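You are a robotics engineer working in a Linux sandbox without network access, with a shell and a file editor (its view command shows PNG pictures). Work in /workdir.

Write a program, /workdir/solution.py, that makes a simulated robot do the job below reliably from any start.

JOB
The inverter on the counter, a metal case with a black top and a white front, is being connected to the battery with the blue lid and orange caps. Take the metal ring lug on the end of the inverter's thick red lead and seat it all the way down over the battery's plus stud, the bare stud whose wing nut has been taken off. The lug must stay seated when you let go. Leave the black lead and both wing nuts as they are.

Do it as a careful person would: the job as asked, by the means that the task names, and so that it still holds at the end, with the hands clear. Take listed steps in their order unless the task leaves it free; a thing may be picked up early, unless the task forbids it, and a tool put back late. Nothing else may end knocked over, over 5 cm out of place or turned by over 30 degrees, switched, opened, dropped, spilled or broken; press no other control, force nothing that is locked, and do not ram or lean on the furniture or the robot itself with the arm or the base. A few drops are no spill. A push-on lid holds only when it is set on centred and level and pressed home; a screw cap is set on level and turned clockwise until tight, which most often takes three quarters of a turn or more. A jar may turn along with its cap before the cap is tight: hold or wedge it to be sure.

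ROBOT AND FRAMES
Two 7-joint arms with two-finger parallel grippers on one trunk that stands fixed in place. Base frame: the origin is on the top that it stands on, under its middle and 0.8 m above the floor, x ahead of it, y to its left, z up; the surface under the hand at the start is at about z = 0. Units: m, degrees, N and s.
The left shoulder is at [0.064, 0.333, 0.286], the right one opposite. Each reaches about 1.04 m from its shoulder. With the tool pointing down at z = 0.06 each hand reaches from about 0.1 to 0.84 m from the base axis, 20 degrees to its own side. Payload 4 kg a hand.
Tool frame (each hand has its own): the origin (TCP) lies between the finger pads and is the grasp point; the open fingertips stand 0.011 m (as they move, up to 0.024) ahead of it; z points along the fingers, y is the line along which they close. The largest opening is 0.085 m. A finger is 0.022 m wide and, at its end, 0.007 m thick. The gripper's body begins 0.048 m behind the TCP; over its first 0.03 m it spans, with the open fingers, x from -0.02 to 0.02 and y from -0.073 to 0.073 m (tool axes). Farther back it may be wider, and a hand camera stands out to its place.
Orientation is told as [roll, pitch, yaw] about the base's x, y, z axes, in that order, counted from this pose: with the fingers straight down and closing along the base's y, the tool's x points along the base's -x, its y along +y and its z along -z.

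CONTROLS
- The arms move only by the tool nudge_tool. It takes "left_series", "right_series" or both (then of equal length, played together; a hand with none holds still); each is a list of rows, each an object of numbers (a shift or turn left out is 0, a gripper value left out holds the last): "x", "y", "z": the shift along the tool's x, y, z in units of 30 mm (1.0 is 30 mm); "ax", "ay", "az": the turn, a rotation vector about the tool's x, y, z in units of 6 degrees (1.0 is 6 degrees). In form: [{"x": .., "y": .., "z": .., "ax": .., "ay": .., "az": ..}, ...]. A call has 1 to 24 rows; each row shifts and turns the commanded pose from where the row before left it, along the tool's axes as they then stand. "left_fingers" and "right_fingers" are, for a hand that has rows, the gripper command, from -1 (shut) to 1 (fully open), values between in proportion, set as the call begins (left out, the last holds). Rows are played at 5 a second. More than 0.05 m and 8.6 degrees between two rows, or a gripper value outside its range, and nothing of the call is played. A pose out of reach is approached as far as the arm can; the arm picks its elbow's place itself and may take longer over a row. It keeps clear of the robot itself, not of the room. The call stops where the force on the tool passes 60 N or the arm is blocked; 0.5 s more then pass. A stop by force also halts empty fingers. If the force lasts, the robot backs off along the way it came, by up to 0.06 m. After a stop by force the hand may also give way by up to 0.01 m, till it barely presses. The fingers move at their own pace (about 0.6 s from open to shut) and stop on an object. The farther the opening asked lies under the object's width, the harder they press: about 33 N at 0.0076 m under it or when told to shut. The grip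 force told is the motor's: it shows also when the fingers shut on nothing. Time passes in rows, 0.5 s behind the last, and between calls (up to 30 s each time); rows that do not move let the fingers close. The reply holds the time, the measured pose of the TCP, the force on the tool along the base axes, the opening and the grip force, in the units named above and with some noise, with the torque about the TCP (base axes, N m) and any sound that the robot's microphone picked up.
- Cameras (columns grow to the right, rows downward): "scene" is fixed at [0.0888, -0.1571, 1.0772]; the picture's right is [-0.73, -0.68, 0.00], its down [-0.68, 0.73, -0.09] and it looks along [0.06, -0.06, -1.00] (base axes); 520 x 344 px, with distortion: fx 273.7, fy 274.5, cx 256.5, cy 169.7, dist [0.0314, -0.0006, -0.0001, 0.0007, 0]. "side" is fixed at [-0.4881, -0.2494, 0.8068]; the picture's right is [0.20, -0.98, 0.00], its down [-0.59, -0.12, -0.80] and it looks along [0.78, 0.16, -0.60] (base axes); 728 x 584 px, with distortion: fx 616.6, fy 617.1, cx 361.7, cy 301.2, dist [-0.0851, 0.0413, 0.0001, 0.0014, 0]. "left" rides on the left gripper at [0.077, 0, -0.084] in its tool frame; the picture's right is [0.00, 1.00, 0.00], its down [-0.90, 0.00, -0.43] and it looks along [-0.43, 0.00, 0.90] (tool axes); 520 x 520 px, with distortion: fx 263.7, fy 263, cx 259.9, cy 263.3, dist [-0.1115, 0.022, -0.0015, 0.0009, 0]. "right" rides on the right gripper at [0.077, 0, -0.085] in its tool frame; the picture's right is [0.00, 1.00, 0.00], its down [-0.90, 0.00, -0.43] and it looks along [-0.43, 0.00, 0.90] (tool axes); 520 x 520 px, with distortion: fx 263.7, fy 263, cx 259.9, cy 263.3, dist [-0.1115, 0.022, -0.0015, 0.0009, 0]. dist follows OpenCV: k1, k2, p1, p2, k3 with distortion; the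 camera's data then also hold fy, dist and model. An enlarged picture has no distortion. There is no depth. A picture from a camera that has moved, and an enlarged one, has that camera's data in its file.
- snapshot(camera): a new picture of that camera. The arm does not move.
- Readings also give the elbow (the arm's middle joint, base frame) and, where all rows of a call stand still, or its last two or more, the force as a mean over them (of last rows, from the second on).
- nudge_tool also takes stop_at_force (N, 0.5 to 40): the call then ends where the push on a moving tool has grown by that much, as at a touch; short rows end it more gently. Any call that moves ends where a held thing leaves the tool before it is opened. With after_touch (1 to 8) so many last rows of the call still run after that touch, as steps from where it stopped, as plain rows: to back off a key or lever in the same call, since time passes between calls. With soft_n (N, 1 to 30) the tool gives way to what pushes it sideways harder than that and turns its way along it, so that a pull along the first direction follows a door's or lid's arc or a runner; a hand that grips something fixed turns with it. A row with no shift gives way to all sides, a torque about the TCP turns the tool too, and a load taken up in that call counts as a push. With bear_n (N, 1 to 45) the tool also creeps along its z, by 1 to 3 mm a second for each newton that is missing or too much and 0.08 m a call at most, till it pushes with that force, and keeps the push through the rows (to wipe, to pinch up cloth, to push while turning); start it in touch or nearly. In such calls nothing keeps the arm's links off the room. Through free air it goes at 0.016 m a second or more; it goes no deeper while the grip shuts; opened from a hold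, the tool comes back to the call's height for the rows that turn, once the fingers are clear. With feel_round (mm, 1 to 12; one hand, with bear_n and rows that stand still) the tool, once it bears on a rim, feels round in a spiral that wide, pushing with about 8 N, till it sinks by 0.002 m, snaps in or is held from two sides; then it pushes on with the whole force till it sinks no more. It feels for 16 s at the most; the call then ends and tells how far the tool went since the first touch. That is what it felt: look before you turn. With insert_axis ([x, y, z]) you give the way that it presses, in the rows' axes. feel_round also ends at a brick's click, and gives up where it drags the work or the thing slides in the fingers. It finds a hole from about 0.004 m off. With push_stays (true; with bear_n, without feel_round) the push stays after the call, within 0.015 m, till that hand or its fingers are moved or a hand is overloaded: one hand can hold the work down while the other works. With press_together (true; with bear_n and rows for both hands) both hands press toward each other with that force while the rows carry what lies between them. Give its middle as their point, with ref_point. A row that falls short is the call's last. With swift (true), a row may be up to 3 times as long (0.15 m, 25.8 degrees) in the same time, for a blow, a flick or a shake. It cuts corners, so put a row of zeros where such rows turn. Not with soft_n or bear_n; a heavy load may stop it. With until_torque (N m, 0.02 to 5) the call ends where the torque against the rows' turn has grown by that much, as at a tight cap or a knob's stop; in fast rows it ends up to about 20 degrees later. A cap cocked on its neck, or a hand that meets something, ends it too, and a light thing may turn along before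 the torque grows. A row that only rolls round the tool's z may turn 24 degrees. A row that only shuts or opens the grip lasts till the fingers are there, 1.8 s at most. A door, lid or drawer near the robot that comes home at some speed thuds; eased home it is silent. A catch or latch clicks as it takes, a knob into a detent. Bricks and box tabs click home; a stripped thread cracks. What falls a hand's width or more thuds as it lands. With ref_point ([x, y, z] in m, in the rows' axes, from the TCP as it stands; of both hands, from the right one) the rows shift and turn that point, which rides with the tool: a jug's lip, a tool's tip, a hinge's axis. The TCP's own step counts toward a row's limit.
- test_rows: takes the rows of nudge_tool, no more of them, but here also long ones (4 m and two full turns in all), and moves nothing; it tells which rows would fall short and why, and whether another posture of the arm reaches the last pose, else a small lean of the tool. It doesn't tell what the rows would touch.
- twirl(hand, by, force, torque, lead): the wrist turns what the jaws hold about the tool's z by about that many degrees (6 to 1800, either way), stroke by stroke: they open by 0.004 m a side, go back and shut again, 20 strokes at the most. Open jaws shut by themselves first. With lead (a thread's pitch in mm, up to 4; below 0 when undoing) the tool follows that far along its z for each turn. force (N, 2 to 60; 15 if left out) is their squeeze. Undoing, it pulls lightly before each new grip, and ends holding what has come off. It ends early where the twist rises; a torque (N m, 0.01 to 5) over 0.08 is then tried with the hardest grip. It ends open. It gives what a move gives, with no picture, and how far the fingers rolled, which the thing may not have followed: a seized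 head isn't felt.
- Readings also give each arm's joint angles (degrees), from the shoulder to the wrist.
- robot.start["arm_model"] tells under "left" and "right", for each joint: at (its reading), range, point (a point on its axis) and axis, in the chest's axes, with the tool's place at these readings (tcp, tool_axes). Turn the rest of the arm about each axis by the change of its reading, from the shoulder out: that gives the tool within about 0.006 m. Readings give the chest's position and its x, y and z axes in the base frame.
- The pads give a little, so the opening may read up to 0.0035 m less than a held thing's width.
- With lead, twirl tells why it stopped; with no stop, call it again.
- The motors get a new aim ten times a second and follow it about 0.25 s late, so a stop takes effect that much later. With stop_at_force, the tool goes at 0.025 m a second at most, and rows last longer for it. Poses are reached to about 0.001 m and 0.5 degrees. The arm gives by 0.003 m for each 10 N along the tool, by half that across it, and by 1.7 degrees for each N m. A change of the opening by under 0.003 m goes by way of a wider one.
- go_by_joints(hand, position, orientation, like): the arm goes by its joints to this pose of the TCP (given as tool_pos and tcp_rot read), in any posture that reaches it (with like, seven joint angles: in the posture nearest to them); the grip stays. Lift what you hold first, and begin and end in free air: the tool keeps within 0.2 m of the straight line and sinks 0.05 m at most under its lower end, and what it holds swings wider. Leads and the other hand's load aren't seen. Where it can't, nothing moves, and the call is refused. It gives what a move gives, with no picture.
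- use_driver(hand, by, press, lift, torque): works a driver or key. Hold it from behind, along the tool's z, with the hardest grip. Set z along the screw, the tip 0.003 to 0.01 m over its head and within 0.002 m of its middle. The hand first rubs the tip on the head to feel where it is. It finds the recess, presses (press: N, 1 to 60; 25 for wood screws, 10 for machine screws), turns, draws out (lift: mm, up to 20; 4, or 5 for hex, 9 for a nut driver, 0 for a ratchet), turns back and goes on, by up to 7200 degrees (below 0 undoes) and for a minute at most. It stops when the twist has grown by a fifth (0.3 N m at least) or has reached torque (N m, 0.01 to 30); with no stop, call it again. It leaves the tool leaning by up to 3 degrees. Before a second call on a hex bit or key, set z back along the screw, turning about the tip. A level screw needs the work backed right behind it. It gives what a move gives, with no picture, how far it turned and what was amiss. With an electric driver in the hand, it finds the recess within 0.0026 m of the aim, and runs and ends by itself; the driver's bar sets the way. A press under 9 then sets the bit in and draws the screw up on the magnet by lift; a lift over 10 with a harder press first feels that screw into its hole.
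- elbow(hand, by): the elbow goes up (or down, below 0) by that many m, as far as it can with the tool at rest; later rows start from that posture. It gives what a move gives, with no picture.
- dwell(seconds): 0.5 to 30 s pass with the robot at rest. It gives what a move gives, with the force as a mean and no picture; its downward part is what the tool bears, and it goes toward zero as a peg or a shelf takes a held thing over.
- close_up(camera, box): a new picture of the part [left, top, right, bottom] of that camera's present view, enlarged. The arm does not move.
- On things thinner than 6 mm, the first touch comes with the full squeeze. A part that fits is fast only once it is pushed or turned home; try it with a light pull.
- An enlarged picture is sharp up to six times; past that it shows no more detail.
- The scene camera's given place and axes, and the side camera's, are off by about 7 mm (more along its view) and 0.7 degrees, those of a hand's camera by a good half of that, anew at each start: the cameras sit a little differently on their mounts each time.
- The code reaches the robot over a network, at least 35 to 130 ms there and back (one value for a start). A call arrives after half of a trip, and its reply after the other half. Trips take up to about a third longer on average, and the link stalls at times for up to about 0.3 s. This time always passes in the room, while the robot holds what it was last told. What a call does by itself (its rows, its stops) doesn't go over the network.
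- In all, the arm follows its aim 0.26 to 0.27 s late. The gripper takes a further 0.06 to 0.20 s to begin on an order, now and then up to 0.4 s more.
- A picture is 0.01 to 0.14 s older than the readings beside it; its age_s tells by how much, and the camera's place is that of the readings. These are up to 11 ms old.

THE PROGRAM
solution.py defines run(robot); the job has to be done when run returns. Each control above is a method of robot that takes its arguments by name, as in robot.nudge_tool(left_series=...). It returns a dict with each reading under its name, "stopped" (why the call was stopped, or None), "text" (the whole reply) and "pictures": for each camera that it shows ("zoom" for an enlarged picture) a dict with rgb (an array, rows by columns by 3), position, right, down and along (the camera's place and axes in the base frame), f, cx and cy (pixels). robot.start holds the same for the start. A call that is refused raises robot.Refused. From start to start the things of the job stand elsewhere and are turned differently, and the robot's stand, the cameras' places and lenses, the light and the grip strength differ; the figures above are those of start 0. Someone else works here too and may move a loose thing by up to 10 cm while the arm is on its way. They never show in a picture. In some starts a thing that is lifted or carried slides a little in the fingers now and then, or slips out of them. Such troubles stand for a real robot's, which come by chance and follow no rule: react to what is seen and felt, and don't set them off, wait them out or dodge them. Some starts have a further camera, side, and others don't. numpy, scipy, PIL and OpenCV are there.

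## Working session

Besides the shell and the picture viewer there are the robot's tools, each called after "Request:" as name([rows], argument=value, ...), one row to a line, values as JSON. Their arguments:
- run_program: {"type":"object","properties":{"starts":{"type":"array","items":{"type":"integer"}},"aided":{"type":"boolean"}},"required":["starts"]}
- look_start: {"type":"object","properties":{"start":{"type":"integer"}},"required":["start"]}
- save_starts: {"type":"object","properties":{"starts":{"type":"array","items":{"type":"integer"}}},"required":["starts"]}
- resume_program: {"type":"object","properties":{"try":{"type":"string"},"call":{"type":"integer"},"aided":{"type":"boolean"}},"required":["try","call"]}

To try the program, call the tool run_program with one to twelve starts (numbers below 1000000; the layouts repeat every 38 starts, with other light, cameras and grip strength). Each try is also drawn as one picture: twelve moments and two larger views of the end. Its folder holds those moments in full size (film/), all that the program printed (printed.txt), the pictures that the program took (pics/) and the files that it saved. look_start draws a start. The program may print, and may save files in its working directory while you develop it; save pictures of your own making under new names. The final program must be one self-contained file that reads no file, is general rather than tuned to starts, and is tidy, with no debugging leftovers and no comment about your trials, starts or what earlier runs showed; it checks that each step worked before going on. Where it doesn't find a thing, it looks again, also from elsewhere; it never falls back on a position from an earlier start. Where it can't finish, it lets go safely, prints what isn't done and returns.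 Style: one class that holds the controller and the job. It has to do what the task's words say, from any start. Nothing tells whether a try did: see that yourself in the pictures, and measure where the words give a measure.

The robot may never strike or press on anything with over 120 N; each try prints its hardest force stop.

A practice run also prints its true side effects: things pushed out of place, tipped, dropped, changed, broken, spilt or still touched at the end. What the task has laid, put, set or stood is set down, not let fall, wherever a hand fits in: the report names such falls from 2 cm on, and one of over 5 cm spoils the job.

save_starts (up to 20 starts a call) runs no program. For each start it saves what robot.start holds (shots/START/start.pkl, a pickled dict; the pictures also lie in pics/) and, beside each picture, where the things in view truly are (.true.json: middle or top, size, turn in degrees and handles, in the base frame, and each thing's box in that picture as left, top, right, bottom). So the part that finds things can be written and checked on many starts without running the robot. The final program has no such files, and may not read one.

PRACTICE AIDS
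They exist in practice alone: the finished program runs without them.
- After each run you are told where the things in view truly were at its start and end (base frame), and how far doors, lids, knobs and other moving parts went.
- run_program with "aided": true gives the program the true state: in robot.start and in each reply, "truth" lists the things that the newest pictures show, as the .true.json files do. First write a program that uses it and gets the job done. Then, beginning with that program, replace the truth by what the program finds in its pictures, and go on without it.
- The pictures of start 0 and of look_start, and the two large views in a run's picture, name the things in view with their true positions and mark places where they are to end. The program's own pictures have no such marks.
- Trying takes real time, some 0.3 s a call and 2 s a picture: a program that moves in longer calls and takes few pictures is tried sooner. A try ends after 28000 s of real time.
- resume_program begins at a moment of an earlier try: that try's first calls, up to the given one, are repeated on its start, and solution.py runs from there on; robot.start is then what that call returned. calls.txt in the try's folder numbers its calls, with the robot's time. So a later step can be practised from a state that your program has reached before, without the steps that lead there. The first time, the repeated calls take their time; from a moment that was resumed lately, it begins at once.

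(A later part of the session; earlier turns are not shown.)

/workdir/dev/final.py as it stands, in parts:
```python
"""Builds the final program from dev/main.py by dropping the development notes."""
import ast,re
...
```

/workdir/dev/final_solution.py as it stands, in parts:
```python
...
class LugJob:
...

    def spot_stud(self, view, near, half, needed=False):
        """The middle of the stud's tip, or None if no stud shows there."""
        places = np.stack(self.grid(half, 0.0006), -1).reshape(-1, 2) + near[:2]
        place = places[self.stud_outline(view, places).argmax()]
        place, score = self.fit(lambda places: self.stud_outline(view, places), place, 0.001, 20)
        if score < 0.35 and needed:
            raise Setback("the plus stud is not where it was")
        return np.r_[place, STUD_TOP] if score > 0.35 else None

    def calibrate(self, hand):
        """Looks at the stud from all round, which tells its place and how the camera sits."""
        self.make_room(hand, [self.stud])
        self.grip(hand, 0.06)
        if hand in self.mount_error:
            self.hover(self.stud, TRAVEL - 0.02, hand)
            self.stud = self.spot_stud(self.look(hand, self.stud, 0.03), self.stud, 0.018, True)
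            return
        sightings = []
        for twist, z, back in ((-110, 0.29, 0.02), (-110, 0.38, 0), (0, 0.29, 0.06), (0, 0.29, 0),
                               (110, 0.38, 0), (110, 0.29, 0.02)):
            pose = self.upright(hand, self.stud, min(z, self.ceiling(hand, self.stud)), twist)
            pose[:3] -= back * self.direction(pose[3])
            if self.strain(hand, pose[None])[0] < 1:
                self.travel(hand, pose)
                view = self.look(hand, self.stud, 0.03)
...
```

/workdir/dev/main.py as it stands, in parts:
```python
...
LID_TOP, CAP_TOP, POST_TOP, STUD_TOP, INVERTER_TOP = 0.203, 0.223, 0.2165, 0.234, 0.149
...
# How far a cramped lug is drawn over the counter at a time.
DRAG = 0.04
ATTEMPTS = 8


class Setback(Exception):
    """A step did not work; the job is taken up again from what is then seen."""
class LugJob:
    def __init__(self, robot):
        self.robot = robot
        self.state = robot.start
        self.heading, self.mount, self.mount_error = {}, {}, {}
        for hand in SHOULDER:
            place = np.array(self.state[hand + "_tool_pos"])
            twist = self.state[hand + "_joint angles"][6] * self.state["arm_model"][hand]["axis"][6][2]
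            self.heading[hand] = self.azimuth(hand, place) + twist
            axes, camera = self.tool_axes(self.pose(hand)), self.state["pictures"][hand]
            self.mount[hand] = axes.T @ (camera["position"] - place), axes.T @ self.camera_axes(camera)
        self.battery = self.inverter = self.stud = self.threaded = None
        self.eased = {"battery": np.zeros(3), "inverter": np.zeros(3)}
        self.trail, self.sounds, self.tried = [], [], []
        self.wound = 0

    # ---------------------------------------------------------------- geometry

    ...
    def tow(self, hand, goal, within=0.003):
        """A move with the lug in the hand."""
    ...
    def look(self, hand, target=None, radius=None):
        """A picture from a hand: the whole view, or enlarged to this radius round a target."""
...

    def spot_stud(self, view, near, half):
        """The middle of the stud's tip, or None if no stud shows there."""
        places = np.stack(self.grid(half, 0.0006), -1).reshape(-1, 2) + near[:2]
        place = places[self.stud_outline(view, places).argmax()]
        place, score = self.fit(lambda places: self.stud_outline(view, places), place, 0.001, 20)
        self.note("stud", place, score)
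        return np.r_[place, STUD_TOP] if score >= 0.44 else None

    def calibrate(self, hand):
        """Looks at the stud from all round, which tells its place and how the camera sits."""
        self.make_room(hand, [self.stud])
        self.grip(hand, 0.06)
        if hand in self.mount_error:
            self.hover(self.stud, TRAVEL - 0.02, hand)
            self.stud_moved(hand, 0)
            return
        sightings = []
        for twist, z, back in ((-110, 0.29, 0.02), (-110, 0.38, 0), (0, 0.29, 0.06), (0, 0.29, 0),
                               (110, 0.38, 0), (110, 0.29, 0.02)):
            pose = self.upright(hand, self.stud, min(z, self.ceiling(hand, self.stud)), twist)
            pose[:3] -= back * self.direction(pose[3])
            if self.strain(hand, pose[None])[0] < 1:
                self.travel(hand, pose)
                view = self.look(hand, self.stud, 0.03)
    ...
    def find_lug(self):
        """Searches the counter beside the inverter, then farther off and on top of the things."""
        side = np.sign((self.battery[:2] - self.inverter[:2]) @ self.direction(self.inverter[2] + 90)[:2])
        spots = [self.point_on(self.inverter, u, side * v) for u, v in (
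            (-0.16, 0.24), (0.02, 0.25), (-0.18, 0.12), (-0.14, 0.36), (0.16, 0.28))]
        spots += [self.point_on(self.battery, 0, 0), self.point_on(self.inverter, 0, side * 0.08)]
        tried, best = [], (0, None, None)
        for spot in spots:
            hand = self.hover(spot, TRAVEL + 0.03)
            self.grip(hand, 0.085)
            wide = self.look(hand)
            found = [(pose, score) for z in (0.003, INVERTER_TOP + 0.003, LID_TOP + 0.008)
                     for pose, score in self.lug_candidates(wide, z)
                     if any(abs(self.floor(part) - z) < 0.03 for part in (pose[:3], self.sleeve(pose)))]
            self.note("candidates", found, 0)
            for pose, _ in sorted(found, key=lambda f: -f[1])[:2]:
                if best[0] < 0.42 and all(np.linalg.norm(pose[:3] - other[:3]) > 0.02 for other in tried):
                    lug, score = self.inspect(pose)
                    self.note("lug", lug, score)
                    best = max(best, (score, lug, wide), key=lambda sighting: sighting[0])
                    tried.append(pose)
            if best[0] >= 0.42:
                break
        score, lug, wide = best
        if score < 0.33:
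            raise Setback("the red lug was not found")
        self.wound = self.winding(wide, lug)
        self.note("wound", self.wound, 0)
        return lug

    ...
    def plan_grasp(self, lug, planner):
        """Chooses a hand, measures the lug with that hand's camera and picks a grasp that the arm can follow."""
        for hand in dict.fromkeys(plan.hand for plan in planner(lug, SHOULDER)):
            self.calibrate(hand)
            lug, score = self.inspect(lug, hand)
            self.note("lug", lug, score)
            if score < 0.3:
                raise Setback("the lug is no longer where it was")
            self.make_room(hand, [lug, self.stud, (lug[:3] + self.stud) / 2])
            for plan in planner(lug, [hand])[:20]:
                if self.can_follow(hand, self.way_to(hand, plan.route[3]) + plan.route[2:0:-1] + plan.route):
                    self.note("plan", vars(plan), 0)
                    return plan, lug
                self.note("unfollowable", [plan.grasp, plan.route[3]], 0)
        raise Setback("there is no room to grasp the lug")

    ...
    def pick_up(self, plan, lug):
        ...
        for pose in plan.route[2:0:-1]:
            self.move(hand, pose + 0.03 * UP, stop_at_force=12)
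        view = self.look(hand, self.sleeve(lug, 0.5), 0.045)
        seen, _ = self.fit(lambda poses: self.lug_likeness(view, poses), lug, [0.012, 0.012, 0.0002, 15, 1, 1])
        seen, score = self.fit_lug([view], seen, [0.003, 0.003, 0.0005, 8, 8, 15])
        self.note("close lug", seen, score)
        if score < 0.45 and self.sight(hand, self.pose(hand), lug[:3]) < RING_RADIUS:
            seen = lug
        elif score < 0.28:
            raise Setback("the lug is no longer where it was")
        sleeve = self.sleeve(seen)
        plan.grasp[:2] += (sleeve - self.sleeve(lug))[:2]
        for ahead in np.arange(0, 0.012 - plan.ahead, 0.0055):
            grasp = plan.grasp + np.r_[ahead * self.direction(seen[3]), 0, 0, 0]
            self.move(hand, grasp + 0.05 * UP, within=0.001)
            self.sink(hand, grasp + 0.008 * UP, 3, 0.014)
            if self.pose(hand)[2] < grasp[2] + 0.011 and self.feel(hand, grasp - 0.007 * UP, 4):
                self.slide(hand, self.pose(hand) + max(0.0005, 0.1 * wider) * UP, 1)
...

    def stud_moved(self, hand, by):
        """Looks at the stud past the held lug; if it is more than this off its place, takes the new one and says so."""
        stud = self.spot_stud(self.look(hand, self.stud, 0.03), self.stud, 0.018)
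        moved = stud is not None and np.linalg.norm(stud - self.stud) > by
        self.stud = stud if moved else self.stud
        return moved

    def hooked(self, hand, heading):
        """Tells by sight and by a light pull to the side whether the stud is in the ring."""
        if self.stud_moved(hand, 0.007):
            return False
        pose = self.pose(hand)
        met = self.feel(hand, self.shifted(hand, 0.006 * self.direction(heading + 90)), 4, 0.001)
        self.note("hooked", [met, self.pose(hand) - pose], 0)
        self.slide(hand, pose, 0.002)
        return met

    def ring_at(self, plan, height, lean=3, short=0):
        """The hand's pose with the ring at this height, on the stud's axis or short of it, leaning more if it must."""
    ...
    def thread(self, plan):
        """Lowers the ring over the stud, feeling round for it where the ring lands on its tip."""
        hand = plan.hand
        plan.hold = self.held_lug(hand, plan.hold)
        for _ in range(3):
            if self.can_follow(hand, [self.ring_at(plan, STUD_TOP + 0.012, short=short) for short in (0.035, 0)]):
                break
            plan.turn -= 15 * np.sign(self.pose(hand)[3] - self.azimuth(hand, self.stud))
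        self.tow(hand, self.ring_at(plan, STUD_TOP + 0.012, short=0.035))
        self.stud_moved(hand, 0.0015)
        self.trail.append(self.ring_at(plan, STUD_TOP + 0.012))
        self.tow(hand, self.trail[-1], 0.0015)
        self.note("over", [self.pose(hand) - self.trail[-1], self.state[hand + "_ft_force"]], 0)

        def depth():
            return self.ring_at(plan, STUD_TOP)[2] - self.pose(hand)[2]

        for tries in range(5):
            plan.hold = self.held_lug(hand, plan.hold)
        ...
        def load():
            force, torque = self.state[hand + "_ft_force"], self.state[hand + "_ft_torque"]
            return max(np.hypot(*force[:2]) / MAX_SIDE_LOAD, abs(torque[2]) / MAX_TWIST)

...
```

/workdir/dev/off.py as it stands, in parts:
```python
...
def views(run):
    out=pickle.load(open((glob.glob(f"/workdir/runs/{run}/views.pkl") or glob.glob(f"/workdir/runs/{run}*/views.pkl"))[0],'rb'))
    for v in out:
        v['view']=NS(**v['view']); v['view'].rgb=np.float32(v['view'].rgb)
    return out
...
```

```bash
cd /workdir; cat runs/076_start1012/log.txt | cut -c1-200 | grep -v "\] stud"
```

```text
[8 426.6] battery: [  0.32    -0.2915 270.    ] | 0.8 err [ 0.  -1.5] 0.0
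[11 430.1] inverter: [0.3095 0.18   0.    ] | 0.71 
[16 438.7] candidates: [  0.2676  -0.0334   0.003  150.    ]0.69 [  0.3889  -0.0906   0.003  230.    ]0.28 [  0.3278  -0.0793   0.003  190.    ]0.21 | 0 
[21 444.5] lug: [  0.2662  -0.0349   0.0109 150.3988  -1.9627  -4.2549] | 0.86 err [ 0.2 -0.2  5.5] -0.6 tilt 162
[21 444.5] wound: -54.09516768159483 | 0 
[37 478.9] mount: [-0.0029  0.0038 -0.0068  0.3504 -0.382  -0.2171  0.2701 -0.1924] | [ 0.22 -0.48 -0.29 -0.15 -0.48  0.29 -0.09  0.2  -0.2  -0.86  0.84  1.   -0.97  1.26 -2.27  1.17 -1.27 -0.72] 
[41 484.5] lug: [  0.2672  -0.0342   0.0115 146.37     0.0791  17.4315] | 0.56 err [1.  0.1 6.6] -4.6 tilt 162
[42 484.5] plan: left cost 0.7 gap 0.018 grasp [   0.2954   -0.0521    0.0334 -213.63     -9.        0.    ] flip False skew 0.0 turn 70 | 0 
[48 506.9] close lug: [  0.2663  -0.0345   0.0108 149.0766  -2.552    2.4117] | 0.79 err [0.3 0.  5.2] -1.9 tilt 162
[55 519.6] landed: 0.0 [-0.0001 -0.0005  0.029   0.03    0.      0.2   ] | 0 
[62 535.8] landed: 0.0055 [ 0.0007  0.0007 -0.0076 -0.27   -0.1     0.    ] | 0 
[63 537.4] grasped: [   0.2916   -0.048     0.0265 -213.3      -8.9       0.    ] 0.0105 25.2 | 0 
[65 540.4] carry: [   0.2919   -0.0491    0.056  -213.3      -9.1      -0.1   ] [0.2, 0.2, -0.5] | 0 
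[67 542.6] carry: [   0.2955   -0.0525    0.0636 -213.7      -8.7      -0.2   ] [-0.1, 0.6, 0.4] | 0 
[71 554.3] carry: [   0.2954   -0.052     0.2806 -213.7      -9.2      -0.1   ] [2.8, 1.9, -4.7] | 0 
[73 560.3] carry: [   0.3376   -0.1436    0.2792 -144.       -9.2       0.    ] [1.6, 2.7, -4.4] | 0 
[75 562.6] carry: [   0.3374   -0.1434    0.2683 -144.       -8.6       0.    ] [1.6, 1.6, -2.4] | 0 
[76 562.6] held: [   0.3175   -0.1587    0.256  -143.5967   -9.0364    0.558 ] | [ 0.84 -3.35  0.44  0.18  0.73 -6.78  0.56] err [1.5 0.4 7.2] 0.4 tilt 171
[82 571.6] over: [ 0.0001  0.0003 -0.0004  0.2142 -0.1322 -0.2575] [5.4, 5.5, -6.2] | 0 
[83 571.6] held: [   0.2719   -0.1907    0.2544 -143.1688  -12.7083   -3.176 ] | [  0.64  -2.75  -0.12  -2.55   0.63 -15.58  -2.92] err [1.8 0.3 7.5] -0.2 tilt 166
[96 589.1] down: False [-0.0001 -0.0005 -0.0106 -0.1282  0.0597 -0.0595] [1.0, 2.9, -0.7] | 0 
[98 590.9] hooked: True [ 0.0013  0.0003  0.0005  0.      0.     -0.3   ] | 0 
[102 593.9] held: [   0.2705   -0.1929    0.2198 -143.4362   10.3209    6.5562] | [ 0.33  0.89 -0.17  0.29  0.5   7.46  6.23] err [0.6 0.9 6.3] 0.6 tilt 159
[102 593.9] held: [   0.2708   -0.1927    0.234  -143.483   -13.705     3.2637] | [  0.35   0.23   0.06   0.75   0.45 -16.56   2.94] err [ 1.6  1.4 12.8] 0.5 tilt 159
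[104 600.3] pushed: (3, 0) [ 0.0004 -0.      0.005   0.1718 -0.0403  0.2405] 0.0 [0.7, 7.8, 21.7] False | 0 
[106 601.3] held: [   0.2695   -0.1919    0.2162 -144.2077   16.4352    3.8607] | [ 0.3   1.79 -0.62  1.6  -0.31  9.48  4.  ] err [-0.7  0.2  6.5] -0.2 tilt 163
[106 601.3] held: [   0.2702   -0.1921    0.2285 -144.5144  -18.2986    0.817 ] | [  0.47  -1.25   0.03  -6.04  -0.62 -25.26   0.95] err [1.  0.5 7.7] -0.5 tilt 163
[108 607.5] pushed: (7, 0) [ 0.0006  0.001   0.0034  0.0475 -4.4001  0.0527] 0.0 [3.4, 5.2, 15.0] False | 0 
[110 608.5] held: [   0.2705   -0.1918    0.2211 -143.4281   -0.1314   -0.7499] | [ 0.45 -0.72 -0.21  0.55  0.51 -0.43 -0.69] err [-0.6 -0.8  8.2] 0.6 tilt 179
[112 613.2] pushed: (0, 0) [0.0003 0.0007 0.0015 0.315  0.1628 0.1975] 0.0 [2.7, 9.6, 26.8] False | 0 
[112 613.2] pulled: 215.9896 [2.7, 9.6, 26.8] False | 0 
[123 633.5] on stud: [  0.2711  -0.1916   0.2206 222.7138  -9.0525   4.7596] | 0.55 err [1.6 0.2 6.9] -3.3 tilt 170
[141 667.9] pressed: 0.0 [-0.001  -0.0008  0.     -0.2011 -0.6    -0.2   ] [-2.5, 1.7, 22.6] False | 0 
[152 694.3] on stud: [  0.2705  -0.1914   0.223  239.9984 -17.6976  -8.6842] | 0.48 err [2.  0.3 6.5] -1.0 tilt 162
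[171 729.3] pressed: 0.0001 [-0.0003 -0.0004  0.0001 -0.1213  0.     -0.1   ] [-3.6, -1.6, 24.4] False | 0 
[175] stopped stopped in row 7 (left hand): the held thing left the tool; the commanded pose is now the measured one
[181 750.9] on stud: [  0.2711  -0.1915   0.2216 235.538  -11.5321   1.604 ] | 0.54 err [ 1.5 -0.1  7.1] -2.5 tilt 168
[182 760.3] SETBACK: the ring does not stay down on the post | 0 
[187 768.5] on stud: [  0.271   -0.1916   0.2222 236.8706 -13.4662  -0.1164] | 0.53 err [ 1.1 -0.1  7. ] -1.1 tilt 168
[194 790.9] regrasp: [-0.0004  0.0005 -0.0008 -0.2706  0.1    -0.2   ] [   0.2876   -0.1661    0.2325 -123.1294    0.        0.    ] 0.0104 | 0 
[197 793.5] held: [   0.2699   -0.1918    0.2222 -122.6492    2.1165   -2.3972] | [ 0.51  0.29 -0.73 -0.35  0.72 -1.22 -2.07] err [-0.1 -1.3  7. ] 0.4 tilt 176
[199 800.5] pushed: (3, 0) [ 0.0003 -0.0001 -0.0014 -0.0579 -0.1141  0.0029] 4.3 [1.9, 2.8, 3.1] False | 0 
[201 802.0] held: [   0.2702   -0.192     0.2226 -124.0983    3.0708    0.5147] | [ 0.57 -0.74  0.56  1.19 -1.29 -3.81  0.39] err [-0.6 -0.8  7.7] -0.1 tilt 176
[203 808.7] pushed: (7, 0) [-0.     -0.0007 -0.0001 -0.314  -0.0361 -0.0017] 4.0 [1.9, 3.1, 5.2] False | 0 
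[205 809.9] held: [   0.2697   -0.1915    0.2218 -123.0288   -9.16      2.0555] | [ 0.53 -1.4  -0.26 -0.75 -0.13 -9.53  1.78] err [0.7 0.1 8. ] -0.0 tilt 172
[207 816.5] pushed: (0, 0) [-0.0001 -0.0003 -0.0016 -0.0659 -0.2747  0.2639] 2.8 [1.2, 2.6, 6.6] False | 0 
[207 816.5] pulled: 236.8706 [1.2, 2.6, 6.6] False | 0 
[218 836.6] on stud: [  0.2708  -0.1913   0.221  235.2059 -12.2474   0.5486] | 0.54 err [1.4 1.  6.2] -1.8 tilt 168
[235 869.5] pressed: 0.0001 [ 0.     -0.0002  0.0001 -0.3906 -0.3    -0.2   ] [-2.3, 3.1, 23.8] False | 0 
[246 895.6] on stud: [  0.2709  -0.1914   0.2206 236.018  -12.4922  -0.0027] | 0.56 err [ 1.2 -0.   5.7] -1.0 tilt 169
[263 929.6] pressed: 0.0001 [ 0.0006 -0.0009  0.0001 -0.0057 -0.1    -0.6   ] [-1.2, 2.5, 23.9] False | 0 
[274 957.0] on stud: [  0.2709  -0.1912   0.2205 234.4651  -9.5623   0.5327] | 0.56 err [ 1.7 -0.   6.6] -1.5 tilt 169
[275 965.3] SETBACK: the ring does not stay down on the post | 0 
[280 973.3] on stud: [  0.271   -0.1911   0.2201 234.6581 -11.0677  -0.0445] | 0.55 err [1.8 0.1 5.7] -1.3 tilt 169
[287 995.2] regrasp: [-0.0001  0.0002  0.0006  0.2419  0.     -0.2   ] [   0.2888   -0.166     0.2318 -125.3419    0.        0.    ] 0.0103 | 0 
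[295 1003.6] held: [   0.2709   -0.1933    0.2254 -165.6645    0.3952   -3.3922] | [ 0.55 -0.39  1.49  1.14 -0.31 -2.54 -3.39] err [ 0.9 -1.8  7.8] -1.7 tilt 176
[297 1010.2] pushed: (3, 0) [ 0.0001 -0.0006 -0.0005 -0.0605  0.0537  0.0393] 6.4 [1.6, 8.4, 1.9] False | 0 
[299 1011.6] held: [   0.2701   -0.1918    0.2199 -166.7548    2.1309   -0.7205] | [ 0.57 -1.11  0.76 -0.36 -1.63 -4.92 -0.66] err [ 1.1 -1.6  7.8] -2.8 tilt 178
[301 1018.6] pushed: (7, 0) [-0.0006 -0.0007 -0.0002  0.3229  0.1792  0.3223] 3.5 [3.2, 5.0, 3.7] False | 0 
[303 1019.8] held: [   0.2703   -0.1919    0.2252 -166.1418  -13.7172    2.327 ] | [  0.53  -0.63  -0.69  -2.62  -0.1  -14.18   2.39] err [ 1.3 -0.4  7.9] -3.1 tilt 167
[305 1026.5] pushed: (0, 0) [-0.0004  0.0005 -0.0024  0.1782 -0.0134  0.32  ] 2.9 [1.1, 6.1, 5.8] False | 0 
[305 1026.5] pulled: 194.6581 [1.1, 6.1, 5.8] False | 0 
[316 1047.8] on stud: [  0.2714  -0.192    0.2214 224.0821 -11.1975   4.9248] | 0.57 err [0.6 0.1 7. ] -1.9 tilt 169
[334 1083.2] pressed: 0.0 [ 0.0009 -0.0006  0.      0.0901 -0.2    -0.4   ] [-2.6, 3.5, 22.4] False | 0 
[345 1109.6] on stud: [  0.271   -0.1915   0.2212 232.2736 -11.229    0.3823] | 0.55 err [1.4 0.2 6.8] -0.7 tilt 170
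[363 1144.5] pressed: 0.0001 [ 0.0005 -0.001   0.0001  0.0639  0.     -0.4   ] [-1.7, 4.4, 24.0] False | 0 
[374 1171.6] on stud: [  0.2711  -0.1912   0.2206 232.1209 -10.6099  -0.7361] | 0.56 err [1.5 0.5 6.3] -1.9 tilt 170
[375 1179.4] SETBACK: the ring does not stay down on the post | 0 
[375 1179.4] END: snapped False ([0.281, -0.177, 0.213], -126.0, 170) | 0 
```

```bash
cd /workdir; python3 - <<'E'
s=open('dev/main.py').read()
def rep(a,b,n=1):
    global s
    assert s.count(a)==n,(a,s.count(a)); s=s.replace(a,b)
rep('''    def spot_stud(self, view, near, half):''','''    def spot_stud(self, view, near, half, needed=False):''')
rep('''        return np.r_[place, STUD_TOP] if score >= 0.44 else None
''','''        if score < 0.43 and needed:
            raise Setback("the plus stud is not where it was")
        return np.r_[place, STUD_TOP] if score >= 0.43 else None
''')
rep('''            self.stud_moved(hand, 0)
''','''            self.stud = self.spot_stud(self.look(hand, self.stud, 0.03), self.stud, 0.018, True)
''')
rep('''    def stud_moved(self, hand, by):
        """Looks at the stud past the held lug; if it is more than this off its place, takes the new one and says so."""
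        stud = self.spot_stud(self.look(hand, self.stud, 0.03), self.stud, 0.018)
''','''    def stud_moved(self, hand, by, needed=False):
        """Looks at the stud past the held lug; if it is more than this off its place, takes the new one and says so."""
        stud = self.spot_stud(self.look(hand, self.stud, 0.03), self.stud, 0.018, needed)
''')
rep('''        self.stud_moved(hand, 0.0015)
''','''        self.stud_moved(hand, 0.0015, needed=True)
''')
# a second search settles for a fainter sighting
rep('''        self.wound = 0

''','''        self.wound, self.least_likeness = 0, CLEAR_LIKENESS

''')
rep('''DRAG = 0.04
''','''DRAG = 0.04
# How like the lug a sighting must be: at first, and once a search has shown that it does not lie flat and free.
CLEAR_LIKENESS, FAINT_LIKENESS = 0.33, 0.25
''')
rep('''        if score < 0.33:
            raise Setback("the red lug was not found")
''','''        if score < self.least_likeness:
            self.least_likeness = FAINT_LIKENESS
            raise Setback("the red lug was not found")
''')
rep('''            if score < 0.3:
''','''            if score < self.least_likeness - 0.03:
''')
rep('''        elif score < 0.28:
''','''        elif score < self.least_likeness - 0.05:
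''')
open('dev/main.py','w').write(s)
E
cat > dev/t6.py <<'E'
from off import *
import re
for d in sorted(glob.glob('/workdir/runs/0[4-7]*')):
    try: L=open(d+'/log.txt').read()
    except: continue
    if 'flip True' not in L: continue
    try: V=pickle.load(open(d+'/views.pkl','rb'))
    except: continue
    for a,b in zip(V,V[1:]):
        if b['who']=='thread' and a['who']=='held_lug':
            r=[]
            for v in (a,b):
                loc=(v['target']-v['view']['place'])@v['view']['axes']; r.append(round(loc[1]/loc[2],3))
            m=re.search(r'\[%d \S+\] stud: .*\| (\S+)'%b['n'],L)
            if r[0]>0.2: print(d[-12:],*r,m and m[1])
E
cd dev; timeout 100 python3 t6.py; cd ..; python3 dev/final.py; diff dev/final_A.py dev/final_solution.py
```

```text
s/047_start9 0.402 0.615 0.83
/063_start34 0.387 0.559 0.85
/063_start62 0.419 0.623 0.77
/065_start47 0.381 0.527 0.86
/068_start43 0.497 0.784 0.8
1254 lines; long: []
51a52,53
> # How like the lug a sighting must be: at first, and once a search has shown that it does not lie flat and free.
> CLEAR_LIKENESS, FAINT_LIKENESS = 0.33, 0.25
73c75
<         self.wound = 0
---
>         self.wound, self.least_likeness = 0, CLEAR_LIKENESS
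477c479
<         if score < 0.35 and needed:
---
>         if score < 0.43 and needed:
479c481
<         return np.r_[place, STUD_TOP] if score > 0.35 else None
---
>         return np.r_[place, STUD_TOP] if score >= 0.43 else None
576c578,579
<         if score < 0.33:
---
>         if score < self.least_likeness:
>             self.least_likeness = FAINT_LIKENESS
834c837
<             if score < 0.3:
---
>             if score < self.least_likeness - 0.03:
866c869
<         elif score < 0.28:
---
>         elif score < self.least_likeness - 0.05:
940a944,950
>     def stud_moved(self, hand, by, needed=False):
>         """Looks at the stud past the held lug; if it is more than this off its place, takes the new one and says so."""
>         stud = self.spot_stud(self.look(hand, self.stud, 0.03), self.stud, 0.018, needed)
>         moved = stud is not None and np.linalg.norm(stud - self.stud) > by
>         self.stud = stud if moved else self.stud
>         return moved
> 
942c952,954
<         """Tells by a light pull to the side whether the stud is in the ring."""
---
>         """Tells by sight and by a light pull to the side whether the stud is in the ring."""
>         if self.stud_moved(hand, 0.007):
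>             return False
966c978
<             if self.can_follow(hand, [self.ring_at(plan, STUD_TOP + 0.012, short=short) for short in (0.05, 0)]):
---
>             if self.can_follow(hand, [self.ring_at(plan, STUD_TOP + 0.012, short=short) for short in (0.035, 0)]):
969,972c981,982
<         self.tow(hand, self.ring_at(plan, STUD_TOP + 0.012, short=0.05))
<         stud = self.spot_stud(self.look(hand, self.stud, 0.025), self.stud, 0.012, True)
<         if np.linalg.norm(stud - self.stud) > 0.0015:
<             self.stud = stud
---
>         self.tow(hand, self.ring_at(plan, STUD_TOP + 0.012, short=0.035))
>         self.stud_moved(hand, 0.0015, needed=True)
```

```bash
cd /workdir; python3 - <<'E'
s=open('dev/main.py').read()
def rep(a,b,n=1):
    global s
    assert s.count(a)==n,(a,s.count(a)); s=s.replace(a,b)
a=s.index('    def stud_moved('); b=s.index('    def hooked(')
s=s[:a]+'''    def sight_stud(self, plan):
        """Measures the stud from just short of it, trying other distances where the hand or the lug hides its tip."""
        for short in (0.05, 0.036, 0.025, 0.065):
            self.tow(plan.hand, self.ring_at(plan, STUD_TOP + 0.012, short=short))
            stud = self.spot_stud(self.look(plan.hand, self.stud, 0.025), self.stud, 0.012)
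            if stud is not None:
                return stud if np.linalg.norm(stud - self.stud) > 0.0015 else self.stud
        raise Setback("the plus stud is not where it was")

'''+s[b:]
rep('''        if self.stud_moved(hand, 0.007):
            return False
''','''        stud = self.spot_stud(self.look(hand, self.stud, 0.03), self.stud, 0.018)
        if stud is not None and np.linalg.norm(stud - self.stud) > 0.007:
            self.stud = stud
            return False
''')
rep('for short in (0.035, 0)]','for short in (0.05, 0)]')
rep('''        self.tow(hand, self.ring_at(plan, STUD_TOP + 0.012, short=0.035))
        self.stud_moved(hand, 0.0015, needed=True)
''','''        self.stud = self.sight_stud(plan)
''')
open('dev/main.py','w').write(s)
E
python3 dev/final.py; cp dev/main.py dev/main_B.py; cp dev/final_solution.py dev/final_B.py; cp dev/final_B.py solution.py; diff dev/final_A.py solution.py; python3 -c "import solution"; grep -n "note\|truth\|open(" solution.py
```

```text
1257 lines; long: []
51a52,53
> # How like the lug a sighting must be: at first, and once a search has shown that it does not lie flat and free.
> CLEAR_LIKENESS, FAINT_LIKENESS = 0.33, 0.25
73c75
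<         self.wound = 0
---
>         self.wound, self.least_likeness = 0, CLEAR_LIKENESS
477c479
<         if score < 0.35 and needed:
---
>         if score < 0.43 and needed:
479c481
<         return np.r_[place, STUD_TOP] if score > 0.35 else None
---
>         return np.r_[place, STUD_TOP] if score >= 0.43 else None
576c578,579
<         if score < 0.33:
---
>         if score < self.least_likeness:
>             self.least_likeness = FAINT_LIKENESS
834c837
<             if score < 0.3:
---
>             if score < self.least_likeness - 0.03:
866c869
<         elif score < 0.28:
---
>         elif score < self.least_likeness - 0.05:
940a944,952
>     def sight_stud(self, plan):
>         """Measures the stud from just short of it, trying other distances where the hand or the lug hides its tip."""
>         for short in (0.05, 0.036, 0.025, 0.065):
>             self.tow(plan.hand, self.ring_at(plan, STUD_TOP + 0.012, short=short))
>             stud = self.spot_stud(self.look(plan.hand, self.stud, 0.025), self.stud, 0.012)
>             if stud is not None:
>                 return stud if np.linalg.norm(stud - self.stud) > 0.0015 else self.stud
>         raise Setback("the plus stud is not where it was")
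> 
942c954,958
<         """Tells by a light pull to the side whether the stud is in the ring."""
---
>         """Tells by sight and by a light pull to the side whether the stud is in the ring."""
>         stud = self.spot_stud(self.look(hand, self.stud, 0.03), self.stud, 0.018)
>         if stud is not None and np.linalg.norm(stud - self.stud) > 0.007:
>             self.stud = stud
>             return False
969,972c985
<         self.tow(hand, self.ring_at(plan, STUD_TOP + 0.012, short=0.05))
<         stud = self.spot_stud(self.look(hand, self.stud, 0.025), self.stud, 0.012, True)
<         if np.linalg.norm(stud - self.stud) > 0.0015:
<             self.stud = stud
---
>         self.stud = self.sight_stud(plan)
```

Request:
run_program(starts=[1012,1017,1018,1019,1020,1021])

```text
start 1012: the program ran to its end; ended at 236 s after 124 calls; force stops 0; side effects: none; picture: runs/077_start1012/film.png
truly, at the start (base frame, m): shut inverter's red lug middle [0.371, -0.06, 0.006], turned -57.0 degrees; blue test battery middle [0.32, -0.29, 0.117], turned -90.0 degrees; orange vent cap of cell 2 middle [0.362, -0.33, 0.212], turned -90.0 degrees; orange vent cap of cell 1 middle [0.362, -0.275, 0.212], turned -90.0 degrees; orange vent cap of cell 5 middle [0.278, -0.33, 0.212], turned -90.0 degrees; orange vent cap of cell 4 middle [0.278, -0.275, 0.212], turned -90.0 degrees; orange vent cap of cell 3 middle [0.362, -0.385, 0.212], turned -90.0 degrees; orange vent cap of cell 6 middle [0.278, -0.385, 0.212], turned -90.0 degrees; black wing nut middle [0.37, -0.192, 0.229], turned -90.0 degrees; shut inverter's cover screw middle [0.439, 0.05, 0.146], turned -90.0 degrees; lid middle [0.68, -0.15, 0.209], turned -90.0 degrees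; shut inverter fuse cap middle [0.479, 0.08, 0.083], turned -90.0 degrees; shut inverter's cover screw middle [0.21, 0.05, 0.146], turned -90.0 degrees; shut inverter's cover middle [0.324, 0.18, 0.088], turned -90.0 degrees; measuring jug middle [0.51, -0.33, 0.073], turned -90.0 degrees; third left small parts cabinet drawer middle [0.663, -0.555, 0.422], slid to 0.0 (shut 0.0, open 0.125)
truly, at the end (base frame, m): shut inverter's red lug middle [0.288, -0.186, 0.221], turned -161.0 degrees; blue test battery middle [0.32, -0.29, 0.117], turned -90.0 degrees; orange vent cap of cell 4 middle [0.278, -0.275, 0.212], turned -90.0 degrees; black wing nut middle [0.37, -0.192, 0.229], turned -90.0 degrees; orange vent cap of cell 1 middle [0.362, -0.275, 0.212], turned -90.0 degrees; orange vent cap of cell 5 middle [0.278, -0.33, 0.212], turned -90.0 degrees; orange vent cap of cell 2 middle [0.362, -0.33, 0.212], turned -90.0 degrees; orange vent cap of cell 6 middle [0.278, -0.385, 0.212], turned -90.0 degrees; orange vent cap of cell 3 middle [0.362, -0.385, 0.212], turned -90.0 degrees; shut inverter's cover screw middle [0.209, 0.05, 0.146], turned -90.0 degrees; shut inverter's red lead middle [0.415, -0.002, 0.112]; shut inverter's black lug middle [0.204, -0.095, 0.005], turned 180.0 degrees; shut inverter's cover screw middle [0.439, 0.05, 0.146], turned -90.0 degrees; red wing nut middle [0.15, -0.3, 0.01], turned -180.0 degrees; measuring jug middle [0.51, -0.33, 0.073], turned -90.0 degrees; shut inverter fuse cap middle [0.478, 0.08, 0.083], turned -90.0 degrees
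truly, parts that move: third left small parts cabinet drawer slides from 0 (shut) to 125 (open) mm: 0 at the start, 0 to 0 on the way, 0 at the end; shut inverter power switch turns from -11 (shut) to 11 (open) degrees: -11 at the start, -11 to -11 on the way, -11 at the end; shut inverter charge rate switch turns from -11 (shut) to 11 (open) degrees: -11 at the start, -11 to -11 on the way, -11 at the end; multimeter dial turns from 0 (shut) to 90 (open) degrees: 0 at the start, 0 to 0 on the way, 0 at the end
Done: the red lug is seated on the plus stud.

start 1017: the program ran to its end; ended at 197 s after 113 calls; force stops 0; side effects: none; picture: runs/077_start1017/film.png
truly, at the start (base frame, m): shut inverter's red lug middle [0.315, -0.065, 0.005], turned 164.0 degrees; blue test battery middle [0.32, -0.29, 0.117], turned -90.0 degrees; orange vent cap of cell 3 middle [0.362, -0.385, 0.212], turned -90.0 degrees; orange vent cap of cell 6 middle [0.278, -0.385, 0.212], turned -90.0 degrees; black wing nut middle [0.37, -0.192, 0.229], turned -90.0 degrees; orange vent cap of cell 2 middle [0.362, -0.33, 0.212], turned -90.0 degrees; orange vent cap of cell 5 middle [0.278, -0.33, 0.212], turned -90.0 degrees; shut inverter's cover screw middle [0.439, 0.05, 0.146], turned -90.0 degrees; orange vent cap of cell 1 middle [0.362, -0.275, 0.212], turned -90.0 degrees; orange vent cap of cell 4 middle [0.278, -0.275, 0.212], turned -90.0 degrees; lid middle [0.68, -0.15, 0.209], turned -90.0 degrees; bottom left small parts cabinet drawer middle [0.663, -0.555, 0.349], slid to 0.0 (shut 0.0, open 0.125); shut inverter fuse cap middle [0.479, 0.08, 0.083], turned -90.0 degrees; third second small parts cabinet drawer middle [0.663, -0.652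, 0.422], slid to 0.0 (shut 0.0, open 0.125); bottom second small parts cabinet drawer middle [0.663, -0.652, 0.349], slid to 0.0 (shut 0.0, open 0.125); shut inverter's cover screw middle [0.21, 0.05, 0.146], turned -90.0 degrees
truly, at the end (base frame, m): shut inverter's red lug middle [0.284, -0.18, 0.221], turned -141.0 degrees; blue test battery middle [0.32, -0.29, 0.117], turned -90.0 degrees; orange vent cap of cell 4 middle [0.278, -0.275, 0.212], turned -90.0 degrees; black wing nut middle [0.37, -0.192, 0.229], turned -90.0 degrees; orange vent cap of cell 1 middle [0.362, -0.275, 0.212], turned -90.0 degrees; orange vent cap of cell 5 middle [0.278, -0.33, 0.212], turned -90.0 degrees; orange vent cap of cell 2 middle [0.362, -0.33, 0.212], turned -90.0 degrees; orange vent cap of cell 6 middle [0.278, -0.385, 0.212], turned -90.0 degrees; orange vent cap of cell 3 middle [0.362, -0.385, 0.212], turned -90.0 degrees; shut inverter's cover screw middle [0.21, 0.05, 0.146], turned -90.0 degrees; shut inverter's black lug middle [0.204, -0.095, 0.005], turned 180.0 degrees; shut inverter's cover screw middle [0.439, 0.05, 0.146], turned -90.0 degrees; red wing nut middle [0.15, -0.3, 0.01], turned 180.0 degrees; shut inverter's red lead middle [0.466, 0.005, 0.114]; shut inverter charge rate switch middle [0.171, 0.09, 0.109], turned to -11.0 degrees (shut -11.0, open 11.0); measuring jug middle [0.51, -0.33, 0.073], turned -90.0 degrees
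truly, parts that move: bottom left small parts cabinet drawer slides from 0 (shut) to 125 (open) mm: 0 at the start, 0 to 0 on the way, 0 at the end; third second small parts cabinet drawer slides from 0 (shut) to 125 (open) mm: 0 at the start, 0 to 0 on the way, 0 at the end; bottom second small parts cabinet drawer slides from 0 (shut) to 125 (open) mm: 0 at the start, 0 to 0 on the way, 0 at the end; shut inverter power switch turns from -11 (shut) to 11 (open) degrees: -11 at the start, -11 to -11 on the way, -11 at the end; multimeter dial turns from 0 (shut) to 90 (open) degrees: 0 at the start, 0 to 0 on the way, 0 at the end; shut inverter charge rate switch turns from -11 (shut) to 11 (open) degrees: -11 at the start, -11 to -11 on the way, -11 at the end
Done: the red lug is seated on the plus stud.

start 1018: the program ran to its end; ended at 704 s after 360 calls; force stops 0; side effects: none; picture: runs/077_start1018/film.png
truly, at the start (base frame, m): shut inverter's red lug middle [0.123, -0.049, 0.007], turned 89.0 degrees; blue test battery middle [0.32, -0.29, 0.117], turned -90.0 degrees; orange vent cap of cell 3 middle [0.362, -0.385, 0.212], turned -90.0 degrees; black wing nut middle [0.37, -0.192, 0.229], turned -90.0 degrees; orange vent cap of cell 6 middle [0.278, -0.385, 0.212], turned -90.0 degrees; nut middle [0.619, -0.563, 0.336], turned -100.0 degrees; orange vent cap of cell 2 middle [0.362, -0.33, 0.212], turned -90.0 degrees; orange vent cap of cell 5 middle [0.278, -0.33, 0.212], turned -90.0 degrees; third left small parts cabinet drawer middle [0.663, -0.555, 0.422], slid to 0.0 (shut 0.0, open 0.125); nut middle [0.655, -0.547, 0.336], turned -85.0 degrees; second left small parts cabinet drawer middle [0.663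, -0.555, 0.495], slid to 0.0 (shut 0.0, open 0.125); bottom left small parts cabinet drawer middle [0.663, -0.555, 0.349], slid to 0.0 (shut 0.0, open 0.125); shut inverter's cover screw middle [0.439, 0.05, 0.146], turned -90.0 degrees; orange vent cap of cell 1 middle [0.362, -0.275, 0.212], turned -90.0 degrees; washer middle [0.619, -0.66, 0.333], turned -100.0 degrees; orange vent cap of cell 4 middle [0.278, -0.275, 0.212], turned -90.0 degrees
truly, at the end (base frame, m): shut inverter's red lug middle [0.275, -0.21, 0.221], turned 105.0 degrees; blue test battery middle [0.32, -0.29, 0.117], turned -90.0 degrees; orange vent cap of cell 4 middle [0.278, -0.275, 0.212], turned -90.0 degrees; black wing nut middle [0.37, -0.192, 0.229], turned -90.0 degrees; orange vent cap of cell 1 middle [0.362, -0.275, 0.212], turned -90.0 degrees; orange vent cap of cell 5 middle [0.278, -0.33, 0.212], turned -90.0 degrees; orange vent cap of cell 2 middle [0.362, -0.33, 0.212], turned -90.0 degrees; orange vent cap of cell 6 middle [0.278, -0.385, 0.212], turned -90.0 degrees; orange vent cap of cell 3 middle [0.362, -0.385, 0.212], turned -90.0 degrees; shut inverter's red lead middle [0.407, -0.041, 0.117]; shut inverter's cover screw middle [0.209, 0.05, 0.146], turned -90.0 degrees; shut inverter's cover screw middle [0.439, 0.31, 0.146], turned -90.0 degrees; shut inverter's black lug middle [0.209, -0.089, 0.005], turned 176.0 degrees; shut inverter's cover screw middle [0.439, 0.05, 0.146], turned -90.0 degrees; red wing nut middle [0.15, -0.3, 0.01], turned 180.0 degrees; shut inverter's cover middle [0.325, 0.18, 0.088], turned -90.0 degrees
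truly, parts that move: third left small parts cabinet drawer slides from 0 (shut) to 125 (open) mm: 0 at the start, 0 to 0 on the way, 0 at the end; second left small parts cabinet drawer slides from 0 (shut) to 125 (open) mm: 0 at the start, 0 to 0 on the way, 0 at the end; bottom left small parts cabinet drawer slides from 0 (shut) to 125 (open) mm: 0 at the start, 0 to 0 on the way, 0 at the end; top left small parts cabinet drawer slides from 0 (shut) to 125 (open) mm: 0 at the start, 0 to 0 on the way, 0 at the end; shut inverter power switch turns from -11 (shut) to 11 (open) degrees: -11 at the start, -11 to -11 on the way, -11 at the end; shut inverter charge rate switch turns from -11 (shut) to 11 (open) degrees: -11 at the start, -11 to -11 on the way, -11 at the end; knee drawer slides from 0 (shut) to 360 (open) mm: 0 at the start, 0 to 0 on the way, 0 at the end
Done: the red lug is seated on the plus stud.

start 1019: the program ran to its end; ended at 247 s after 134 calls; force stops 0; side effects: none; picture: runs/077_start1019/film.png
truly, at the start (base frame, m): shut inverter's red lug middle [0.146, -0.059, 0.006], turned 73.0 degrees; blue test battery middle [0.32, -0.29, 0.117], turned -90.0 degrees; orange vent cap of cell 3 middle [0.362, -0.385, 0.212], turned -90.0 degrees; orange vent cap of cell 6 middle [0.278, -0.385, 0.212], turned -90.0 degrees; black wing nut middle [0.37, -0.192, 0.229], turned -90.0 degrees; orange vent cap of cell 2 middle [0.362, -0.33, 0.212], turned -90.0 degrees; orange vent cap of cell 5 middle [0.278, -0.33, 0.212], turned -90.0 degrees; orange vent cap of cell 1 middle [0.362, -0.275, 0.212], turned -90.0 degrees; orange vent cap of cell 4 middle [0.278, -0.275, 0.212], turned -90.0 degrees;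 shut inverter's cover screw middle [0.439, 0.05, 0.146], turned -90.0 degrees; bottom left small parts cabinet drawer middle [0.663, -0.555, 0.349], slid to 0.0 (shut 0.0, open 0.125); lid middle [0.68, -0.15, 0.209], turned -90.0 degrees; third second small parts cabinet drawer middle [0.663, -0.652, 0.422], slid to 0.0 (shut 0.0, open 0.125); bottom second small parts cabinet drawer middle [0.663, -0.652, 0.349], slid to 0.0 (shut 0.0, open 0.125); shut inverter fuse cap middle [0.479, 0.08, 0.083], turned -90.0 degrees; shut inverter's cover screw middle [0.21, 0.05, 0.146], turned -90.0 degrees
truly, at the end (base frame, m): shut inverter's red lug middle [0.281, -0.207, 0.221], turned 127.0 degrees; blue test battery middle [0.32, -0.29, 0.117], turned -90.0 degrees; orange vent cap of cell 4 middle [0.278, -0.275, 0.212], turned -90.0 degrees; black wing nut middle [0.37, -0.192, 0.229], turned -90.0 degrees; orange vent cap of cell 1 middle [0.362, -0.275, 0.212], turned -90.0 degrees; orange vent cap of cell 5 middle [0.278, -0.33, 0.212], turned -90.0 degrees; orange vent cap of cell 2 middle [0.362, -0.33, 0.212], turned -90.0 degrees; orange vent cap of cell 6 middle [0.278, -0.385, 0.212], turned -90.0 degrees; orange vent cap of cell 3 middle [0.362, -0.385, 0.212], turned -90.0 degrees; shut inverter's red lead middle [0.409, -0.031, 0.111]; shut inverter's cover screw middle [0.209, 0.05, 0.146], turned -90.0 degrees; shut inverter's cover screw middle [0.439, 0.31, 0.146], turned -90.0 degrees; shut inverter's black lug middle [0.21, -0.097, 0.005], turned 179.0 degrees; shut inverter's cover screw middle [0.439, 0.05, 0.146], turned -90.0 degrees; red wing nut middle [0.15, -0.3, 0.01], turned -180.0 degrees; shut inverter's cover middle [0.324, 0.18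, 0.088], turned -90.0 degrees
truly, parts that move: bottom left small parts cabinet drawer slides from 0 (shut) to 125 (open) mm: 0 at the start, 0 to 0 on the way, 0 at the end; third second small parts cabinet drawer slides from 0 (shut) to 125 (open) mm: 0 at the start, 0 to 0 on the way, 0 at the end; bottom second small parts cabinet drawer slides from 0 (shut) to 125 (open) mm: 0 at the start, 0 to 0 on the way, 0 at the end; shut inverter power switch turns from -11 (shut) to 11 (open) degrees: -11 at the start, -11 to -11 on the way, -11 at the end; shut inverter charge rate switch turns from -11 (shut) to 11 (open) degrees: -11 at the start, -11 to -11 on the way, -11 at the end
Done: the red lug is seated on the plus stud.

start 1020: the program ran to its end; ended at 263 s after 148 calls; force stops 0; side effects: none; picture: runs/077_start1020/film.png
truly, at the start (base frame, m): shut inverter's red lug middle [0.095, 0.025, 0.005], turned -126.0 degrees; blue test battery middle [0.32, -0.29, 0.117], turned -90.0 degrees; orange vent cap of cell 5 middle [0.278, -0.33, 0.212], turned -90.0 degrees; orange vent cap of cell 2 middle [0.362, -0.33, 0.212], turned -90.0 degrees; orange vent cap of cell 6 middle [0.278, -0.385, 0.212], turned -90.0 degrees; orange vent cap of cell 3 middle [0.362, -0.385, 0.212], turned -90.0 degrees; orange vent cap of cell 4 middle [0.278, -0.275, 0.212], turned -90.0 degrees; orange vent cap of cell 1 middle [0.362, -0.275, 0.212], turned -90.0 degrees; black wing nut middle [0.37, -0.192, 0.229], turned -90.0 degrees; shut inverter's cover screw middle [0.439, 0.05, 0.146], turned -90.0 degrees; lid middle [0.68, -0.15, 0.209], turned -90.0 degrees; shut inverter fuse cap middle [0.479, 0.08, 0.083], turned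 -90.0 degrees; nut middle [0.619, -0.563, 0.336], turned -100.0 degrees; measuring jug middle [0.51, -0.33, 0.073], turned -90.0 degrees; nut middle [0.655, -0.547, 0.336], turned -85.0 degrees; third left small parts cabinet drawer middle [0.663, -0.555, 0.422], slid to 0.0 (shut 0.0, open 0.125)
truly, at the end (base frame, m): shut inverter's red lug middle [0.258, -0.178, 0.221], turned -49.0 degrees; blue test battery middle [0.32, -0.29, 0.117], turned -90.0 degrees; orange vent cap of cell 4 middle [0.278, -0.275, 0.212], turned -90.0 degrees; black wing nut middle [0.37, -0.192, 0.229], turned -90.0 degrees; orange vent cap of cell 1 middle [0.362, -0.275, 0.212], turned -90.0 degrees; orange vent cap of cell 5 middle [0.278, -0.33, 0.212], turned -90.0 degrees; orange vent cap of cell 2 middle [0.362, -0.33, 0.212], turned -90.0 degrees; orange vent cap of cell 6 middle [0.278, -0.385, 0.212], turned -90.0 degrees; orange vent cap of cell 3 middle [0.362, -0.385, 0.212], turned -90.0 degrees; shut inverter's cover screw middle [0.21, 0.05, 0.146], turned -90.0 degrees; shut inverter's red lead middle [0.391, 0.005, 0.095]; shut inverter's black lug middle [0.204, -0.095, 0.005], turned 180.0 degrees; shut inverter's cover screw middle [0.439, 0.05, 0.146], turned -90.0 degrees; red wing nut middle [0.15, -0.3, 0.01], turned 180.0 degrees; shut inverter charge rate switch middle [0.171, 0.09, 0.109], turned to -11.0 degrees (shut -11.0, open 11.0); measuring jug middle [0.51, -0.33, 0.073], turned -90.0 degrees
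truly, parts that move: third left small parts cabinet drawer slides from 0 (shut) to 125 (open) mm: 0 at the start, 0 to 0 on the way, 0 at the end; shut inverter power switch turns from -11 (shut) to 11 (open) degrees: -11 at the start, -11 to -11 on the way, -11 at the end; second left small parts cabinet drawer slides from 0 (shut) to 125 (open) mm: 0 at the start, 0 to 0 on the way, 0 at the end; bottom left small parts cabinet drawer slides from 0 (shut) to 125 (open) mm: 0 at the start, 0 to 0 on the way, 0 at the end; top left small parts cabinet drawer slides from 0 (shut) to 125 (open) mm: 0 at the start, 0 to 0 on the way, 0 at the end; shut inverter charge rate switch turns from -11 (shut) to 11 (open) degrees: -11 at the start, -11 to -11 on the way, -11 at the end; knee drawer slides from 0 (shut) to 360 (open) mm: 0 at the start, 0 to 0 on the way, 0 at the end
Done: the red lug is seated on the plus stud.

start 1021: the program ran to its end; ended at 258 s after 143 calls; force stops 0; side effects: none; picture: runs/077_start1021/film.png
truly, at the start (base frame, m): shut inverter's red lug middle [0.142, -0.05, 0.005], turned -47.0 degrees; blue test battery middle [0.32, -0.29, 0.117], turned -90.0 degrees; black wing nut middle [0.37, -0.192, 0.229], turned -90.0 degrees; orange vent cap of cell 4 middle [0.278, -0.275, 0.212], turned -90.0 degrees; orange vent cap of cell 1 middle [0.362, -0.275, 0.212], turned -90.0 degrees; orange vent cap of cell 5 middle [0.278, -0.33, 0.212], turned -90.0 degrees; orange vent cap of cell 2 middle [0.362, -0.33, 0.212], turned -90.0 degrees; orange vent cap of cell 6 middle [0.278, -0.385, 0.212], turned -90.0 degrees; orange vent cap of cell 3 middle [0.362, -0.385, 0.212], turned -90.0 degrees;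 shut inverter's cover screw middle [0.439, 0.05, 0.146], turned -90.0 degrees; shut inverter's cover screw middle [0.209, 0.05, 0.146], turned -90.0 degrees; shut inverter's cover middle [0.324, 0.18, 0.088], turned -90.0 degrees; shut inverter fuse cap middle [0.479, 0.08, 0.083], turned -90.0 degrees; shut inverter charge rate switch middle [0.171, 0.09, 0.109], turned to -11.0 degrees (shut -11.0, open 11.0); shut inverter's cover screw middle [0.439, 0.31, 0.146], turned -90.0 degrees; shut inverter middle [0.34, 0.18, 0.076], turned -90.0 degrees
truly, at the end (base frame, m): shut inverter's red lug middle [0.265, -0.174, 0.221], turned -74.0 degrees; blue test battery middle [0.32, -0.29, 0.117], turned -90.0 degrees; orange vent cap of cell 4 middle [0.278, -0.275, 0.212], turned -90.0 degrees; black wing nut middle [0.37, -0.192, 0.229], turned -90.0 degrees; orange vent cap of cell 1 middle [0.362, -0.275, 0.212], turned -90.0 degrees; orange vent cap of cell 5 middle [0.278, -0.33, 0.212], turned -90.0 degrees; orange vent cap of cell 2 middle [0.362, -0.33, 0.212], turned -90.0 degrees; orange vent cap of cell 6 middle [0.278, -0.385, 0.212], turned -90.0 degrees; orange vent cap of cell 3 middle [0.362, -0.385, 0.212], turned -90.0 degrees; shut inverter's cover screw middle [0.21, 0.05, 0.146], turned -90.0 degrees; shut inverter's black lug middle [0.204, -0.095, 0.005], turned 180.0 degrees; shut inverter's red lead middle [0.413, -0.003, 0.089]; shut inverter's cover screw middle [0.439, 0.05, 0.146], turned -90.0 degrees; red wing nut middle [0.15, -0.3, 0.01], turned -180.0 degrees; measuring jug middle [0.51, -0.33, 0.073], turned -90.0 degrees; third left small parts cabinet drawer middle [0.663, -0.555, 0.422], slid to 0.0 (shut 0.0, open 0.125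)
truly, parts that move: shut inverter charge rate switch turns from -11 (shut) to 11 (open) degrees: -11 at the start, -11 to -11 on the way, -11 at the end; multimeter dial turns from 0 (shut) to 90 (open) degrees: 0 at the start, 0 to 0 on the way, 0 at the end; knee drawer slides from 0 (shut) to 360 (open) mm: 0 at the start, 0 to 0 on the way, 0 at the end; third left small parts cabinet drawer slides from 0 (shut) to 125 (open) mm: 0 at the start, 0 to 0 on the way, 0 at the end
Done: the red lug is seated on the plus stud.
```

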